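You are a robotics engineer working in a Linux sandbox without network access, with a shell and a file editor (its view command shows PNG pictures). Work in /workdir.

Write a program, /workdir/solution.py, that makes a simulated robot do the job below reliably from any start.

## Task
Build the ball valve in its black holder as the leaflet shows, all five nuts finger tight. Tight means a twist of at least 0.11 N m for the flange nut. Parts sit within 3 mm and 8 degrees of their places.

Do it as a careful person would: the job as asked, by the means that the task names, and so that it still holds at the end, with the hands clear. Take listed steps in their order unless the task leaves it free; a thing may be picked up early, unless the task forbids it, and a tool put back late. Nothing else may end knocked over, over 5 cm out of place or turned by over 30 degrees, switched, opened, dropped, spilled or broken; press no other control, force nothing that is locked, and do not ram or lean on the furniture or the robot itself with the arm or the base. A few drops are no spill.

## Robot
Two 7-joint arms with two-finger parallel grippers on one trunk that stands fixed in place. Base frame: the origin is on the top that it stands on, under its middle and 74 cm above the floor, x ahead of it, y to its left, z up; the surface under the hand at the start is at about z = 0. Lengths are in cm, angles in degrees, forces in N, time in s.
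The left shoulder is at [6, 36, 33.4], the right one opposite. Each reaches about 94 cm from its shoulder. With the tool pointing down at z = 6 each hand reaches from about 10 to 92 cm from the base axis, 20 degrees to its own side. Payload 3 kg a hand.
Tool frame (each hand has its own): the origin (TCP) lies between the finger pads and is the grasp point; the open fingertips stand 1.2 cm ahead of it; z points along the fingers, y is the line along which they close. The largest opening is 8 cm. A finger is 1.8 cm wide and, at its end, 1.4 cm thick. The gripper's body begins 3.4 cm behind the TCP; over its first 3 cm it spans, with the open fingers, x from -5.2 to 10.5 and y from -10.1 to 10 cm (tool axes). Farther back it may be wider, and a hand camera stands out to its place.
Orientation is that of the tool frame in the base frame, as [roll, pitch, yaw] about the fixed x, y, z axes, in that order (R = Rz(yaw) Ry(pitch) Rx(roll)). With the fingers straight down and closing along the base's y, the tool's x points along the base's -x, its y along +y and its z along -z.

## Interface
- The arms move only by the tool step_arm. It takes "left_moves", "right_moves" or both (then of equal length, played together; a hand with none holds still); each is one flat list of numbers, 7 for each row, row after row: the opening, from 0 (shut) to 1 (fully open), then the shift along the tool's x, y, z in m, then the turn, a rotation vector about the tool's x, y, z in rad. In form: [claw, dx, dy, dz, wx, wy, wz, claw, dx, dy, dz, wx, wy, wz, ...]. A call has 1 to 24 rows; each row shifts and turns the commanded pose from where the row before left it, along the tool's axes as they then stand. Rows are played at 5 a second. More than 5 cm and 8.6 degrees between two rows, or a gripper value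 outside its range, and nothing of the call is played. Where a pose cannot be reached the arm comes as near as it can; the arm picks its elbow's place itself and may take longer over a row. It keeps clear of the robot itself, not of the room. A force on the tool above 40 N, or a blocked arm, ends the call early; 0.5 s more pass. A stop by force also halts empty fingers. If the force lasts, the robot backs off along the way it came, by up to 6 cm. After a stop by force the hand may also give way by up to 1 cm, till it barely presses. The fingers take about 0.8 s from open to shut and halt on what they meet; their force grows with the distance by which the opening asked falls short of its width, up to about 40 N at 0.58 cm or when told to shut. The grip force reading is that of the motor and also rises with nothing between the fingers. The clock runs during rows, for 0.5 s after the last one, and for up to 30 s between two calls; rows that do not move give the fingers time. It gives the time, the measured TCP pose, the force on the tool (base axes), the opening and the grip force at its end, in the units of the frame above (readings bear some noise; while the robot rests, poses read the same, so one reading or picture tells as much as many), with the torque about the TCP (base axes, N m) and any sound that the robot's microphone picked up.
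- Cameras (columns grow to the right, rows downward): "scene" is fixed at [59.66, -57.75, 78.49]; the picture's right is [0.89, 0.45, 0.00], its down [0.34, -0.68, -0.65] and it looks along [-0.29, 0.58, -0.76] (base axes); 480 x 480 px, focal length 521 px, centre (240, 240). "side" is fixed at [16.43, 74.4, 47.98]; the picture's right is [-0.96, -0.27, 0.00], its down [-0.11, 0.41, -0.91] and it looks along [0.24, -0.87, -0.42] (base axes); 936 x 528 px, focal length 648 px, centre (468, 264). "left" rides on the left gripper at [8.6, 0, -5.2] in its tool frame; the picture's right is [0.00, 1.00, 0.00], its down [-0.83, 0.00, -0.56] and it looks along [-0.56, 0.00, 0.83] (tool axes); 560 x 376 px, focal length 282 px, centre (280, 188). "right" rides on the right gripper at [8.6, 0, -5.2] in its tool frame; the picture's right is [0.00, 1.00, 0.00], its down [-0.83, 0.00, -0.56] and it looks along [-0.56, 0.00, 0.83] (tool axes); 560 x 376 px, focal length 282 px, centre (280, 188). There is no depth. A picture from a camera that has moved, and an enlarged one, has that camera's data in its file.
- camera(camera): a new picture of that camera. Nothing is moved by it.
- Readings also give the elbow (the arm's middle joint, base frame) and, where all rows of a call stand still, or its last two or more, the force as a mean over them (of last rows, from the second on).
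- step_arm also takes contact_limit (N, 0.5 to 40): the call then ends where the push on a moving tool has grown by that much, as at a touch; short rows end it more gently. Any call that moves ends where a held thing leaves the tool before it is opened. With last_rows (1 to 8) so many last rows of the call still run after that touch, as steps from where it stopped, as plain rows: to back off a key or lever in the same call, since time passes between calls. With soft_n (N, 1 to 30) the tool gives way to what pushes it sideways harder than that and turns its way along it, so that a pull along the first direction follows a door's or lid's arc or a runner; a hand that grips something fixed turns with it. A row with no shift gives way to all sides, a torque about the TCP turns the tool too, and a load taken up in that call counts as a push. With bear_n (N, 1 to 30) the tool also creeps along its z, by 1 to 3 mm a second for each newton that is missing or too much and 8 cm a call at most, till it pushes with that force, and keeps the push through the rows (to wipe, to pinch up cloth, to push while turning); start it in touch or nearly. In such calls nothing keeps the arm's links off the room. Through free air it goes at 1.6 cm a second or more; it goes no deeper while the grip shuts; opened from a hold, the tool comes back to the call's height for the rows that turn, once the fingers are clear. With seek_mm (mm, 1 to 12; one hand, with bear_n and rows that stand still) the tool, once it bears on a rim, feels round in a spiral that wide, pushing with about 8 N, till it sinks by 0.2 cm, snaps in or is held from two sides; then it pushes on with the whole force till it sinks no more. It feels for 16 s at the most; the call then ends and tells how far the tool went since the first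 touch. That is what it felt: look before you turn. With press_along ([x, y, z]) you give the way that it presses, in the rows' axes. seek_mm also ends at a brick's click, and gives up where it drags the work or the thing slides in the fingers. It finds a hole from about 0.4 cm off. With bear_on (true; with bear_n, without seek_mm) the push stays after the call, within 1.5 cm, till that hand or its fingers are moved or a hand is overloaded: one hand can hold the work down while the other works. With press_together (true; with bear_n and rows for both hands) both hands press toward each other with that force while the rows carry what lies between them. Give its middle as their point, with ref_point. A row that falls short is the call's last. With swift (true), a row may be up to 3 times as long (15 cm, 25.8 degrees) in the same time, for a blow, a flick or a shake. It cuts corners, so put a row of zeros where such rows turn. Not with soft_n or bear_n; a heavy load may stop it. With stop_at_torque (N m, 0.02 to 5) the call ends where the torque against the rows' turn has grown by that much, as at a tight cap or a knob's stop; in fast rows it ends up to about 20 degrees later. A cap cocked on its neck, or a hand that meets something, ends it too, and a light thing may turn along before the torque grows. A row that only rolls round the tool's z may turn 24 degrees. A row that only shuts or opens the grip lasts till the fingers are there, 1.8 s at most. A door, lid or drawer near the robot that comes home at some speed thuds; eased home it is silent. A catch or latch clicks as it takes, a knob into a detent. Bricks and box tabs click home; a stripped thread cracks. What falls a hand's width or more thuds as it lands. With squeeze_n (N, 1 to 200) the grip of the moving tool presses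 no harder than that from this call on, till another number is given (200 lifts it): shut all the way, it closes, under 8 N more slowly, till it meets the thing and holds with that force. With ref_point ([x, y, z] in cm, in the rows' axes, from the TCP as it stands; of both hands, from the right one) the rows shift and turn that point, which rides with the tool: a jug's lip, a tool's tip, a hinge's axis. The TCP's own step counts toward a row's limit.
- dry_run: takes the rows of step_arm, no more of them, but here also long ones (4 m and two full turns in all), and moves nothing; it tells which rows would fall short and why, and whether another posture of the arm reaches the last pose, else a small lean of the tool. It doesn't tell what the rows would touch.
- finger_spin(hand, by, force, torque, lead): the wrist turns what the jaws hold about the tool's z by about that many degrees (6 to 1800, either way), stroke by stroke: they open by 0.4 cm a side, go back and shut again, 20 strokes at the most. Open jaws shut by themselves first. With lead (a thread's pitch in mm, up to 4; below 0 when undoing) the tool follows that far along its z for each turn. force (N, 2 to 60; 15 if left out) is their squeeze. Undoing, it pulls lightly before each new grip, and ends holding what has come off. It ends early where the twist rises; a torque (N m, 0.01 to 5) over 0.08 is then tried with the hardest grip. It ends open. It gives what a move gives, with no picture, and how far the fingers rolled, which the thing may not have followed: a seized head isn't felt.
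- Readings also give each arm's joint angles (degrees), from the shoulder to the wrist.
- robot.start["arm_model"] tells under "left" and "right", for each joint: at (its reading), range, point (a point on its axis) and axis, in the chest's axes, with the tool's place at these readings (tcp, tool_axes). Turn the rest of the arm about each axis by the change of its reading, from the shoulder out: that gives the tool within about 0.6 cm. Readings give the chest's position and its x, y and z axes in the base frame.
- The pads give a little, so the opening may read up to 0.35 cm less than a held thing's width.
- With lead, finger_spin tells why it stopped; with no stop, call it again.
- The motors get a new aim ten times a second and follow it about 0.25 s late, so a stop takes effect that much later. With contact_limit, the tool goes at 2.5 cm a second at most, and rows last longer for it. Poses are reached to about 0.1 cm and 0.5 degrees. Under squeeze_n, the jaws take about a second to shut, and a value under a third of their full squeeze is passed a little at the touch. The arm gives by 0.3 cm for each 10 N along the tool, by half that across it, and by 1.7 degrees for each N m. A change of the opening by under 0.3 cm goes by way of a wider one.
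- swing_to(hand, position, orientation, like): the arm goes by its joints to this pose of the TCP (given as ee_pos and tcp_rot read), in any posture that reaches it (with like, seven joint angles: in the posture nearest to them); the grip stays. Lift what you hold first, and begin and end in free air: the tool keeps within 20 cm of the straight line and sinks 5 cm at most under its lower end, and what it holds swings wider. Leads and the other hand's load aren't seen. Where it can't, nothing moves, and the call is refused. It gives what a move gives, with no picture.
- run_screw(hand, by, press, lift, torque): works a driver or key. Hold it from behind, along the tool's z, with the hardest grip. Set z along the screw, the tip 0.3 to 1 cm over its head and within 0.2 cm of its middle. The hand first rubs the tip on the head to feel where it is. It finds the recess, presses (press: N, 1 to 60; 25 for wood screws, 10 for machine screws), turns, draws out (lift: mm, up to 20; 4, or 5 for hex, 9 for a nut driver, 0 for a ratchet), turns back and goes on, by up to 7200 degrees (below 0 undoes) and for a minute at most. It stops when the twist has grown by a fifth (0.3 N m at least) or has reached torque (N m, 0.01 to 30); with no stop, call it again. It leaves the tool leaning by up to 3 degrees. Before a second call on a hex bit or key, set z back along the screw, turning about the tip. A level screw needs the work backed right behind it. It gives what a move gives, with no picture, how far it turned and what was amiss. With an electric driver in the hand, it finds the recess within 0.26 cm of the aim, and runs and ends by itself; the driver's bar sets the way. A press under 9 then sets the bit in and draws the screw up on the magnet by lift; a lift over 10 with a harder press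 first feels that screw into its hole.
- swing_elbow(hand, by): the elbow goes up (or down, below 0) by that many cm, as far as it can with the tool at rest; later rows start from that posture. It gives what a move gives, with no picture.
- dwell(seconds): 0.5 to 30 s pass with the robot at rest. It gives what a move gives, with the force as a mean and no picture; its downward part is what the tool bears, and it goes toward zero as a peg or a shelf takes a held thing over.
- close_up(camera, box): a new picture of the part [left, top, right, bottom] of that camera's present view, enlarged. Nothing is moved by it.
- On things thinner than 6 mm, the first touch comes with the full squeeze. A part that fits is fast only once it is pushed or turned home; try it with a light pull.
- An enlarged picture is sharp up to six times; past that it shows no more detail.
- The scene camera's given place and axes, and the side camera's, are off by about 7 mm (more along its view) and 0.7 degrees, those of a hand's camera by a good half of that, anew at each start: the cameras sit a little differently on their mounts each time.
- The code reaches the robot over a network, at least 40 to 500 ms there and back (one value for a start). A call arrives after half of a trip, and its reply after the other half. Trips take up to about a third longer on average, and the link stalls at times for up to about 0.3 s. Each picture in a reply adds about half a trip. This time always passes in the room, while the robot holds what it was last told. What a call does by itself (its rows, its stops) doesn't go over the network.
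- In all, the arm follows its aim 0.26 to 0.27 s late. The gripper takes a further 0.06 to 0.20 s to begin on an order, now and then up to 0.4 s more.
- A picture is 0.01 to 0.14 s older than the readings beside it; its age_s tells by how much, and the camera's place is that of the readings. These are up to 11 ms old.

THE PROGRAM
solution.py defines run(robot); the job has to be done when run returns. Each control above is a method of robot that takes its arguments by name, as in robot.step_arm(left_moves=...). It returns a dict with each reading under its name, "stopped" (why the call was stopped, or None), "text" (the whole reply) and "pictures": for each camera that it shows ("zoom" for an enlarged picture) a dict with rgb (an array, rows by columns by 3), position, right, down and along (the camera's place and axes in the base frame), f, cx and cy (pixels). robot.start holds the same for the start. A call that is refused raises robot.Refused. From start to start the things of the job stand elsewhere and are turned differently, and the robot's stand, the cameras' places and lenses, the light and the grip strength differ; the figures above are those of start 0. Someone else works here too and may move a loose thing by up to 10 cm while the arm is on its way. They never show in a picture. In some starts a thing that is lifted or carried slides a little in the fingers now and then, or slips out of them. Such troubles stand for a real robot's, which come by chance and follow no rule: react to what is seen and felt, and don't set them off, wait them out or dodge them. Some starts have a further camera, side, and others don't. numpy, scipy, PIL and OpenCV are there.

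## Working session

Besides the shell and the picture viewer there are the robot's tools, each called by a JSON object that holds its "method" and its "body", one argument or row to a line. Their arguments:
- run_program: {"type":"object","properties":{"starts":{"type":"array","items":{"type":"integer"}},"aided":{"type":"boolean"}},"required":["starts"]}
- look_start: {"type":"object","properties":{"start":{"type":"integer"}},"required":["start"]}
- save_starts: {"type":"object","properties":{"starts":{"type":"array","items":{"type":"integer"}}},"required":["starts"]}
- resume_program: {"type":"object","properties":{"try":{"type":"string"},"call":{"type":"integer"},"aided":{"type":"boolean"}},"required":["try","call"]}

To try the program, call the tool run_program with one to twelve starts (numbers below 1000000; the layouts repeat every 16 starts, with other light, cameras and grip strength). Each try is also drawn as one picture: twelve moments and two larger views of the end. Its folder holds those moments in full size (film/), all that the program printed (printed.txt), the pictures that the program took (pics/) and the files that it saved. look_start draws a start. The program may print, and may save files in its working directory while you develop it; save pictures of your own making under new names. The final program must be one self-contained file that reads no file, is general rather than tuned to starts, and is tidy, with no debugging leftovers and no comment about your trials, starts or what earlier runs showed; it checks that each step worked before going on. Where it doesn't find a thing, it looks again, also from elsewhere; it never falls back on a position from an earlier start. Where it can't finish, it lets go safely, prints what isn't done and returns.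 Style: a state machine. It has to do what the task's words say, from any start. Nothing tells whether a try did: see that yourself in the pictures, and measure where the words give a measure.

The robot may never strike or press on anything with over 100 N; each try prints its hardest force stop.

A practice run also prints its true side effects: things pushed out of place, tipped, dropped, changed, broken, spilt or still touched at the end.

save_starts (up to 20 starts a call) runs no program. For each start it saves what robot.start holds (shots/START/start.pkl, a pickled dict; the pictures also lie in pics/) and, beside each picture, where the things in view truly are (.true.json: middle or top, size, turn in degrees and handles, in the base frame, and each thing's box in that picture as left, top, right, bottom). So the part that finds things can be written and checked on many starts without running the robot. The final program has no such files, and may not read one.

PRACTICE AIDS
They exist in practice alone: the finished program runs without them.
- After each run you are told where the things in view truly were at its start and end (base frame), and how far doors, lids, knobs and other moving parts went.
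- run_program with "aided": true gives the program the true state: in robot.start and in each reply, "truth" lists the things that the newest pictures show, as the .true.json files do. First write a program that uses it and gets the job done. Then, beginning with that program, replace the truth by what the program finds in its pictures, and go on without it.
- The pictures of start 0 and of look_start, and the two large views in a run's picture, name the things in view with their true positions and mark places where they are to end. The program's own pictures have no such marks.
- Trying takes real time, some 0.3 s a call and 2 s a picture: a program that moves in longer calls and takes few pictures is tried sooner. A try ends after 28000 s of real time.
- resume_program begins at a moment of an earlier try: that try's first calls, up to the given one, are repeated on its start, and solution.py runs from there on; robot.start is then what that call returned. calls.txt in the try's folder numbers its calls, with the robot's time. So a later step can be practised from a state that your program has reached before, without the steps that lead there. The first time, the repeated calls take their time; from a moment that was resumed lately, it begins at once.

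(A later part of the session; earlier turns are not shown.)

```bash
cd /workdir; ls; ls src dev; wc -l src/*.py
```

```text
dev
pics
runs
shots
solution.py
src
start0
v
dev:
_all.py
cal012.pkl
cal1.py
common0.py
det1.py
det2.py
det3.py
det4.py
dims.py
e1.py
e2.py
e3.py
e4.py
e5.py
exp.py
exp2.py
exset.py
hooks.py
kit1.py
kit2.py
kit3.py
lg.sh
lib0.py
loc1.py
mk.sh
mont.py
mount0.pkl
mount0b.pkl
off.py
plan1.py
plan2.py
plan3.py
plan4.py
show.py
sub.py
t1.py
t2.py
t3.py
t4.py
t_ck.py
tile.py
truths.py
vis.py

src:
a_head.py
b_shapes.py
c_parts.py
d_vision.py
e_finding.py
f_kinematics.py
g_terrain.py
h_arm.py
i_bench.py
j_grips.py
k_job.py
    93 src/a_head.py
   208 src/b_shapes.py
   146 src/c_parts.py
   232 src/d_vision.py
   256 src/e_finding.py
    64 src/f_kinematics.py
    55 src/g_terrain.py
   199 src/h_arm.py
   270 src/i_bench.py
   213 src/j_grips.py
   419 src/k_job.py
  2155 total
```

```bash
cd /workdir; cat src/a_head.py src/b_shapes.py src/c_parts.py
```

```text
"""Assemble the ball valve in its holder with two arms.

Lengths are in cm and angles in degrees.  Poses are 4 x 4 matrices in the base frame.
"""
import copy
import functools
import itertools
from dataclasses import dataclass, field, replace

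import cv2
import numpy as np
from scipy import ndimage
from scipy.spatial.transform import Rotation

# ---------------------------------------------------------------- geometry

X, Y, Z = np.eye(3)


def unit(v):
    v = np.asarray(v, float)
    return v / np.maximum(np.linalg.norm(v, axis=-1, keepdims=True), 1e-12)


def frame(origin=(0, 0, 0), rotation=None):
    pose = np.eye(4)
    pose[:3, 3] = origin
    if rotation is not None:
        pose[:3, :3] = rotation
    return pose


def shift(x=0.0, y=0.0, z=0.0):
    return frame((x, y, z))


def turn(axis, degrees):
    return frame(rotation=cv2.Rodrigues(unit(axis) * np.radians(degrees))[0])


def inverse(pose):
    return frame(-pose[:3, :3].T @ pose[:3, 3], pose[:3, :3].T)


def apply(pose, points):
    return np.asarray(points, float) @ pose[:3, :3].T + pose[:3, 3]


def rotvec(rotation):
    return Rotation.from_matrix(rotation[:3, :3]).as_rotvec()


def angle_of(rotation):
    return np.degrees(np.arccos(np.clip((np.trace(rotation[:3, :3]) - 1) / 2, -1, 1)))


def angle_between(a, b):
    return np.degrees(np.arccos(np.clip(unit(a) @ unit(b), -1, 1)))


def yaw_of(pose):
    return np.degrees(np.arctan2(pose[1, 0], pose[0, 0]))


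def tilt_of(pose):
    return angle_between(pose[:3, 2], Z)


def wrap(degrees, period=360.0):
    return (degrees + period / 2) % period - period / 2


def distance(a, b):
    return float(np.linalg.norm(a[:3, 3] - b[:3, 3]))


def align(a, b):
    """The shortest turn that takes direction a to direction b."""
    axis = np.cross(a, b)
    if np.linalg.norm(axis) < 1e-9:
        axis = np.cross(a, X if abs(a[0]) < 0.9 else Y)
    return turn(axis, angle_between(a, b))


def nudged(pose, step):
    """The pose shifted by step[:3] and turned about its origin by step[3:] (rad), in base axes."""
    return frame(pose[:3, 3] + step[:3], cv2.Rodrigues(np.array(step[3:], float))[0] @ pose[:3, :3])


def between(a, b, share):
    return nudged(a, share * np.r_[b[:3, 3] - a[:3, 3], rotvec(b[:3, :3] @ a[:3, :3].T)])


# ---------------------------------------------------------------- shapes


class Outline:
    """A convex polygon grown by a radius: a circle, a rounded rectangle or a hexagon."""

    def __init__(self, corners, radius=0.0):
        self.corners = np.array(corners, float).reshape(-1, 2)
        self.radius = radius
        sides = np.roll(self.corners, -1, axis=0) - self.corners
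        self.normals = unit(sides[:, ::-1] * [1, -1])

    def depth(self, xy):
        """How far points lie inside; negative outside."""
        if len(self.corners) == 1:
            return self.radius - np.hypot(xy[..., 0] - self.corners[0, 0], xy[..., 1] - self.corners[0, 1])
        beyond = xy @ self.normals.T - (self.corners * self.normals).sum(1)
        if self.radius == 0:
            return -beyond.max(-1)
        return self.radius - np.linalg.norm(np.maximum(beyond, 0), axis=-1) - np.minimum(beyond.max(-1), 0)

    def sample(self, spacing):
        """Points along the outline and their outward normals."""
        if len(self.corners) == 1:
            angles = np.linspace(0, 2 * np.pi, 4 * max(4, round(1.57 * self.radius / spacing)), endpoint=False)
            normals = np.c_[np.cos(angles), np.sin(angles)]
            return self.corners + self.radius * normals, normals
        points, normals = [], []
        for a, b, n, n_next in zip(self.corners, np.roll(self.corners, -1, axis=0),
                                   self.normals, np.roll(self.normals, -1, axis=0)):
            count = max(2, round(np.linalg.norm(b - a) / spacing))
            for share in (np.arange(count) + 0.5) / count:
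                points.append(a + share * (b - a) + self.radius * n)
                normals.append(n)
            count = round(1.57 * self.radius / spacing)
            for share in (np.arange(count) + 0.5) / max(count, 1):
                normals.append(unit(n + share * (n_next - n)))
                points.append(b + self.radius * normals[-1])
        return np.array(points), np.array(normals)

    def ridges(self, eye):
        """Where the upright edges of its prism stand as seen from the eye, and their normals."""
        if self.radius == 0:
            return self.corners, unit(self.normals + np.roll(self.normals, 1, axis=0))
        sight = self.corners - eye
        bearing = np.arctan2(sight[:, 1], sight[:, 0])
        swept = wrap(bearing - bearing[0], 2 * np.pi)
        outer = np.array([np.argmax(swept), np.argmin(swept)])
        graze = np.arcsin(np.minimum(self.radius / np.linalg.norm(sight[outer], axis=1), 1))
        angles = bearing[outer] + np.array([1, -1]) * (np.pi / 2 + graze)
        normals = np.c_[np.cos(angles), np.sin(angles)]
        return self.corners[outer] + self.radius * normals, normals


def circle(diameter, x=0.0, y=0.0):
    return Outline([x, y], diameter / 2)


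def rectangle(length, width, radius=0.0, x=0.0, y=0.0):
    a, b = length / 2 - radius, width / 2 - radius
    return Outline(np.array([[a, -b], [a, b], [-a, b], [-a, -b]]) + [x, y], radius)


def hexagon(flats):
    angles = np.radians(np.arange(6) * 60)
    return Outline(np.c_[np.cos(angles), np.sin(angles)] * flats / np.sqrt(3))


@dataclass
class Slab:
    """An outline drawn out from z = low to z = high, less its holes.

    edges names those that show in a picture: t(op), b(ottom), s(ides) and h(oles).
    """
    outline: Outline
    low: float
    high: float
    holes: tuple = ()
    edges: str = "tbsh"
    pose: np.ndarray = field(default_factory=lambda: np.eye(4))

    def depth(self, points):
        local = apply(inverse(self.pose), points)
        depth = np.minimum(local[..., 2] - self.low, self.high - local[..., 2])
        depth = np.minimum(depth, self.outline.depth(local[..., :2]))
        for hole in self.holes:
            depth = np.minimum(depth, -hole.depth(local[..., :2]))
        return depth

    def hides(self, points, eye):
        """Which of the points this slab hides from the eye."""
        back = inverse(self.pose)
        start = apply(back, points)
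        ray = unit(apply(back, eye) - start)
        slope = np.where(np.abs(ray[:, 2]) < 1e-6, 1e-6, ray[:, 2])
        limits = (np.array([[self.low + 0.02], [self.high - 0.02]]) - start[:, 2]) / slope
        middle = self.outline.corners.mean(0)
        size = np.linalg.norm(self.outline.corners[0] - middle) + self.outline.radius
        level = np.maximum((ray[:, :2] ** 2).sum(1), 1e-6)
        nearest = ((middle - start[:, :2]) * ray[:, :2]).sum(1) / level
        near = np.maximum(np.maximum(limits.min(0), nearest - size / np.sqrt(level)), 0.03)
        far = np.minimum(limits.max(0), nearest + size / np.sqrt(level))
        hidden = far > near
        steps = near[hidden, None] + (far - near)[hidden, None] * np.linspace(0, 1, 15)
        xy = start[hidden, None, :2] + steps[..., None] * ray[hidden, None, :2]
        inside = self.outline.depth(xy) > 0.015
        for hole in self.holes:
            inside &= hole.depth(xy) < -0.015
        hidden[hidden] = inside.any(1)
        return hidden

    def hull(self, spacing=0.25):
        """Points round its top and its bottom."""
        xy = self.outline.sample(spacing)[0] if self.outline.radius else self.outline.corners
        return apply(self.pose, np.vstack([np.c_[xy, np.full(len(xy), z)] for z in (self.low, self.high)]))

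    def rims(self, spacing):
        """Points, tangents, side normals and face normals of the level edges."""
        found = []
        outlines = [(self.outline, 1, "t" in self.edges, "b" in self.edges)]
        outlines += [(hole, -1, "h" in self.edges, "h" in self.edges and "b" in self.edges) for hole in self.holes]
        for outline, outward, top, bottom in outlines:
            xy, normals = outline.sample(spacing)
            zeros = np.zeros(len(xy))
            for shown, z, face in ((top, self.high, 1), (bottom, self.low, -1)):
                if shown:
                    found.append(np.stack([np.c_[xy, zeros + z], np.c_[-normals[:, 1], normals[:, 0], zeros],
                                           np.c_[outward * normals, zeros], np.outer(zeros + face, Z)]))
        return self._placed(found)

    def uprights(self, eye, spacing):
        """The same for the upright edges, which depend on where the eye is."""
        found = []
        if "s" in self.edges:
            count = max(1, round((self.high - self.low) / spacing))
            heights = self.low + (np.arange(count) + 0.5) / count * (self.high - self.low)
            local_eye = apply(inverse(self.pose), eye)[:2]
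            if self.outline.depth(local_eye) < 0:
                for xy, normal in zip(*self.outline.ridges(local_eye)):
                    found.append(np.array([[[*xy, z], Z, [*normal, 0], unit([*(local_eye - xy), 0])]
                                           for z in heights]).transpose(1, 0, 2))
        return self._placed(found)

    def _placed(self, found):
        edges = np.concatenate(found + [np.zeros((4, 0, 3))], axis=1) @ self.pose[:3, :3].T
        edges[0] += self.pose[:3, 3]
        return edges


class Shape:
    """A rigid body made of slabs."""

    def __init__(self, slabs, spacing=0.15):
        self.slabs = self.solids = slabs
        self.spacing = spacing
        self.rims = np.concatenate([slab.rims(spacing) for slab in slabs], axis=1)
        self.hull = np.vstack([slab.hull() for slab in slabs])

    def depth(self, points):
        return np.max([slab.depth(points) for slab in self.solids], axis=0)

    def hides(self, points, eye):
        return np.any([slab.hides(points, eye) for slab in self.slabs], axis=0)

    def contours(self, eye):
        return [slab.uprights(eye, self.spacing) for slab in self.slabs]

    def edges(self, eye):
        """Points and tangents of the edges that show from the eye, all in the body's frame."""
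        points, tangents, sides, faces = np.concatenate([self.rims] + self.contours(eye), axis=1)
        sight = eye - points
        facing = ((sight * sides).sum(1) > 0) | ((sight * faces).sum(1) > 0)
        points, tangents = points[facing], tangents[facing]
        shown = ~self.hides(points, eye)
        return points[shown], tangents[shown]


class BallShape(Shape):
    """Slabs around a sphere that is bored along x."""

    def __init__(self, slabs, radius, bore):
        super().__init__(slabs)
        self.radius = radius
        self.flat = np.sqrt(radius ** 2 - bore ** 2 / 4)
        self.solids = slabs + [Slab(circle(2 * radius), -1.4, 1.4)]
        for side in (90, -90):
            rim = Slab(circle(2 * radius), 0, self.flat, (circle(bore),), "h", turn(Y, side)).rims(self.spacing)
            rim[2] = rim[0]
            self.rims = np.concatenate([self.rims, rim], axis=1)
        girth = Slab(circle(2 * radius), 0, 0, pose=turn(Y, 90)).hull()
        self.hull = np.vstack([self.hull, self.rims[0], girth])

    def hides(self, points, eye):
        ray = unit(eye - points)
        nearest = points + ray * np.maximum(-(points * ray).sum(1), 0)[:, None]
        inside = np.linalg.norm(nearest, axis=1) < self.radius - 0.02
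        return super().hides(points, eye) | (inside & (np.abs(nearest[:, 0]) < self.flat))

    def contours(self, eye):
        axes = align(Z, unit(eye))[:3, :3]
        rise = min(self.radius / np.linalg.norm(eye), 0.9)
        around = circle(2).sample(self.spacing / self.radius)[1]
        normals = np.c_[around * np.sqrt(1 - rise ** 2), np.full(len(around), rise)] @ axes.T
        tangents = np.c_[-around[:, 1], around[:, 0], np.zeros(len(around))] @ axes.T
        facing = np.outer(np.where(np.abs(normals[:, 0]) * self.radius < self.flat, 1, -1), eye)
        return super().contours(eye) + [np.stack([self.radius * normals, tangents, facing, facing])]


# ---------------------------------------------------------------- the holder, its trays and the leaflet
# The holder's frame: x along the pipe, y toward the leaflet, z = 0 on the table.

CORNERS = ((1, 1), (-1, -1), (1, -1), (-1, 1))
STUDS = [(3.5 * a, 1.9 * b) for a, b in CORNERS]
FLANGE = rectangle(9, 5.6, 0.95)
ON_SIDE = turn(Y, 90)


def holder_shape(outlines):
    """The holder with the housing; without outlines, only its round marks count as edges."""
    top = "t" if outlines else ""
    cavity = (rectangle(4.75, 4.2),)
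    return Shape([
        Slab(rectangle(15.8, 9.8), 0, 1.3, edges=top),
        Slab(rectangle(5.8, 5.2), 1.3, 5.6, cavity, ""),
        Slab(FLANGE, 5.55, 6.25, cavity, top + "h" * outlines),
        Slab(hexagon(3.2), 2.4, 5.9, edges="", pose=shift(z=4) @ ON_SIDE),
        Slab(hexagon(3.2), -5.9, -2.4, edges="", pose=shift(z=4) @ ON_SIDE),
        Slab(circle(1.38), 1.3, 2.1, edges="t"),
        *[Slab(circle(0.97, 6.8 * a, 3.8 * b), 1.3, 1.35, edges="t") for a, b in CORNERS],
        *[Slab(circle(0.8, *stud), 6.3, 8.55, edges="s") for stud in STUDS],
        *[Slab(circle(0.6, *stud), 8.5, 8.72, edges="t") for stud in STUDS],
    ], 0.3 if outlines else 0.12)


HOLDER, HOLDER_MARKS = holder_shape(True), holder_shape(False)


def fittings(*entries):
    return Shape([Slab(outline, 0.8, top) for outline, top in entries], 1.0)


SEAT_RACKS, BALL_CUP = ((-16.5, -6.5), (-23, -6.5)), (-31, -6.5)
TRAYS = Shape([Slab(rectangle(26, 23, x=x), 0, 0.8) for x in (-25.5, 25.5)], 1.0)
RACKS = fittings((rectangle(4.2, 4.6, 0.3, *BALL_CUP), 4.6), *[(rectangle(1.7, 4.9, 0.3, *at), 2.1) for at in SEAT_RACKS])
SHOULDERS = fittings(*[(circle(2.7, -16.5, y), 1.6) for y in (1, 7.5)])  # the levels at which washers lie on their pegs
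PEGS = fittings(*[(rectangle(0.6, 4, 0, x, 4), 1.7) for x in (-29.6, -24.4)],
                (circle(1.5, -16.5, 1), 1.6), (circle(1.15, -16.5, 1), 2.15),
                (circle(1.2, -16.5, 7.5), 1.6), (circle(0.7, -16.5, 7.5), 2.05),
                *[(circle(0.7, 15.9 + 4.8 * k, 1.5), 1.25) for k in range(5)],
                *[(circle(1.1, x, -6), 1.2) for x in (29, 34.5)],
                *[(rectangle(0.6, 1.6, 0, x, 7.75), 1.6) for x in (19, 28.5)],
                *[(circle(0.7, x + 12.2 * a, 10.7 * b), 0.85) for x in (-25.5, 25.5) for a, b in CORNERS])

# The leaflet's frame lies in the middle of its lower edge.
LEAFLET = Shape([Slab(rectangle(42, 30, y=15), -0.3, 0, edges="t", pose=turn(X, 60))], 1.0)
LEAFLET_STAND = Shape([Slab(rectangle(42, 19.5 - y, y=(19.5 + y) / 2), 0, min(1.9 * y + 1.9, 27), edges="")
                       for y in range(14)], 2.0)

# ---------------------------------------------------------------- the robot's own bodies


def block(x, y, z):
    return Slab(rectangle(x[1] - x[0], y[1] - y[0], 0, np.mean(x), np.mean(y)), *z, edges="")


def finger_blocks(opening):
    return [block((-half, half), sorted((side * opening / 2, side * (opening / 2 + thickness))), z)
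            for side in (1, -1)
            for half, thickness, z in ((0.9, 1.2, (-0.6, 1.2)), (1.0, 2.0, (-2.2, -0.6)), (1.1, 2.6, (-3.6, -2.2)))]


HAND_BLOCKS = [
    block((-2.1, 2.1), (-10.1, 10.1), (-6, -3.5)), block((-3.2, 3.2), (-10.1, 10.1), (-11, -6)),
    block((-5.2, -2.8), (-1.6, 1.6), (-8, -4.5)),
    block((2, 8), (-0.8, 0.8), (-9.5, -6.6)), block((7.5, 10.8), (-1.4, 1.4), (-8.2, -4.9)),
    block((-4.6, 4.6), (-4.6, 4.6), (-16, -11)), block((-7.5, 7.5), (-7.5, 7.5), (-30, -15)),
]
CAMERA = frame((8.63, 0, -5.15), np.array([[0, 1, 0], [-0.8267, 0, -0.5627], [-0.5627, 0, 0.8267]]).T)
TRUNK = Shape([Slab(circle(10), 0, 8), block((-8, 6.5), (-4, 4), (7, 10)), Slab(circle(5), 0, 60)], 2.0)
ARM_FOOT = Shape([Slab(rectangle(24, 19, 7, x=-4), 0, 6), Slab(circle(14), 0, 45)], 2.0)

# ---------------------------------------------------------------- the loose parts


@dataclass(eq=False)
class Kind:
    """One sort of part.  Its frame stands upright, with the origin where the part is best recognised."""
    name: str
    colour: str
    shape: Shape
    twins: list  # turns that leave the part looking the same
    rests: list  # attitudes in which it may be found
    clarity: float  # the share of its edges that a picture usually bears out
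    grain: float = 0.07  # how finely its edges are searched for
    focus: tuple = (0, 0, 0)  # the point that has to be put in place most exactly

    @property
    def reach(self):
        return float(np.linalg.norm(self.shape.hull, axis=1).max())

    def lowest(self, pose):
        return float(apply(pose, self.shape.hull)[:, 2].min())


def spun(attitudes, step, period=360):
    return [turn(Z, yaw) @ attitude for attitude in attitudes for yaw in np.arange(0, period, step)]


def ring(name, colour, diameter, bore, height, clarity):
    shape = Shape([Slab(circle(diameter), -height / 2, height / 2, (circle(bore),), "tbh" + "s" * (height > 0.5))], 0.1)
    return Kind(name, colour, shape, spun([UPRIGHT, FLIPPED], 15),
                [UPRIGHT] + spun([turn(Y, 20), turn(Y, 40)], 30) + spun([ON_SIDE] * (height > 0.5), 20, 180), clarity)


UPRIGHT, FLIPPED = np.eye(4), turn(X, 180)
STUD_HOLES = [circle(0.93, *stud) for stud in STUDS]

SEAT = Kind("seat", "white",
            Shape([Slab(rectangle(3.8, 3.8, 0.58), -0.31, 0.31, (circle(2.25),), pose=ON_SIDE)]),
            spun([turn(X, roll) for roll in (0, 90, 180, 270)], 180),
            spun([UPRIGHT], 10, 180) + spun([ON_SIDE], 10, 90), 0.68, 0.1)
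BALL = Kind("ball", "steel",
            BallShape([Slab(circle(0.93), -2.39, -1.8, edges="bs"), Slab(circle(1.75), 1.4, 1.83, edges="t"),
                       Slab(circle(1.19), 1.83, 6.54, edges="ts"), Slab(rectangle(0.81, 0.81), 6.54, 7.46, edges="ts"),
                       Slab(circle(0.77), 7.46, 9.15, edges="ts")], 1.81, 1.97),
            spun([UPRIGHT], 180),
            spun([UPRIGHT], 15, 180) + spun([turn(Y, 99) @ turn(Z, roll) for roll in (0, 90)], 7.5), 0.63, 0.14)
THRUST_WASHER = ring("thrust washer", "black", 2.2, 1.3, 0.27, 0.78)
GASKET = Kind("gasket", "green",
              Shape([Slab(FLANGE, -0.1, 0.1, (rectangle(4.5, 3.92), *STUD_HOLES), "th")], 0.2),
              spun([UPRIGHT, FLIPPED], 180), spun([UPRIGHT, turn(Y, 11), turn(Y, -11)], 7.5, 180), 0.8, 0.15)
BONNET = Kind("bonnet", "brass",
              Shape([Slab(FLANGE, -0.75, 0, STUD_HOLES), Slab(circle(2.8), 0, 2.25, (circle(2.06),), "tsh")], 0.2),
              spun([UPRIGHT], 180), spun([UPRIGHT], 7.5, 180), 0.66, 0.15)
NUT = Kind("nut", "steel",
           Shape([Slab(circle(1.66), -0.6, -0.5, (circle(0.87),), "tbh"),
                  Slab(hexagon(1.3), -0.5, 0.55, (circle(0.87),), "tsh")], 0.1),
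           spun([UPRIGHT], 60),
           spun([UPRIGHT, FLIPPED], 15, 60) + spun([turn(Y, 101) @ turn(Z, 30)], 15)
           + spun([turn(Y, 38) @ turn(Z, roll) for roll in (0, 30)], 30), 0.63)
PACKING_RING = ring("packing ring", "white", 2.0, 1.27, 0.74, 0.85)
BUSH = Kind("gland bush", "brass",
            Shape([Slab(circle(1.88), -0.65, -0.15, edges="bs"), Slab(circle(2.73), -0.15, 0.62, (circle(1.25),))], 0.1),
            spun([UPRIGHT], 15), [UPRIGHT, FLIPPED] + spun([turn(Y, 20), turn(Y, 40), ON_SIDE], 30), 0.83)
HUB = -7.32
LEVER = Kind("lever", "red",
             Shape([Slab(rectangle(7.72, 1.93, 0.25), -0.26, 0.26, edges="tb"),
                    Slab(rectangle(3.2, 1.58, x=-5), -0.18, 0.18, edges="t"),
                    Slab(circle(2.56, HUB), -0.49, 0.49, (rectangle(0.86, 0.86, x=HUB),))], 0.15),
             [UPRIGHT, FLIPPED], spun([UPRIGHT, turn(X, 28), turn(X, -28)], 7.5), 0.7, 0.15, (HUB, 0, 0))
STEEL_WASHER = ring("steel washer", "steel", 2.15, 0.95, 0.2, 0.85)
KINDS = (SEAT, BALL, THRUST_WASHER, GASKET, BONNET, NUT, PACKING_RING, BUSH, LEVER, STEEL_WASHER)
```

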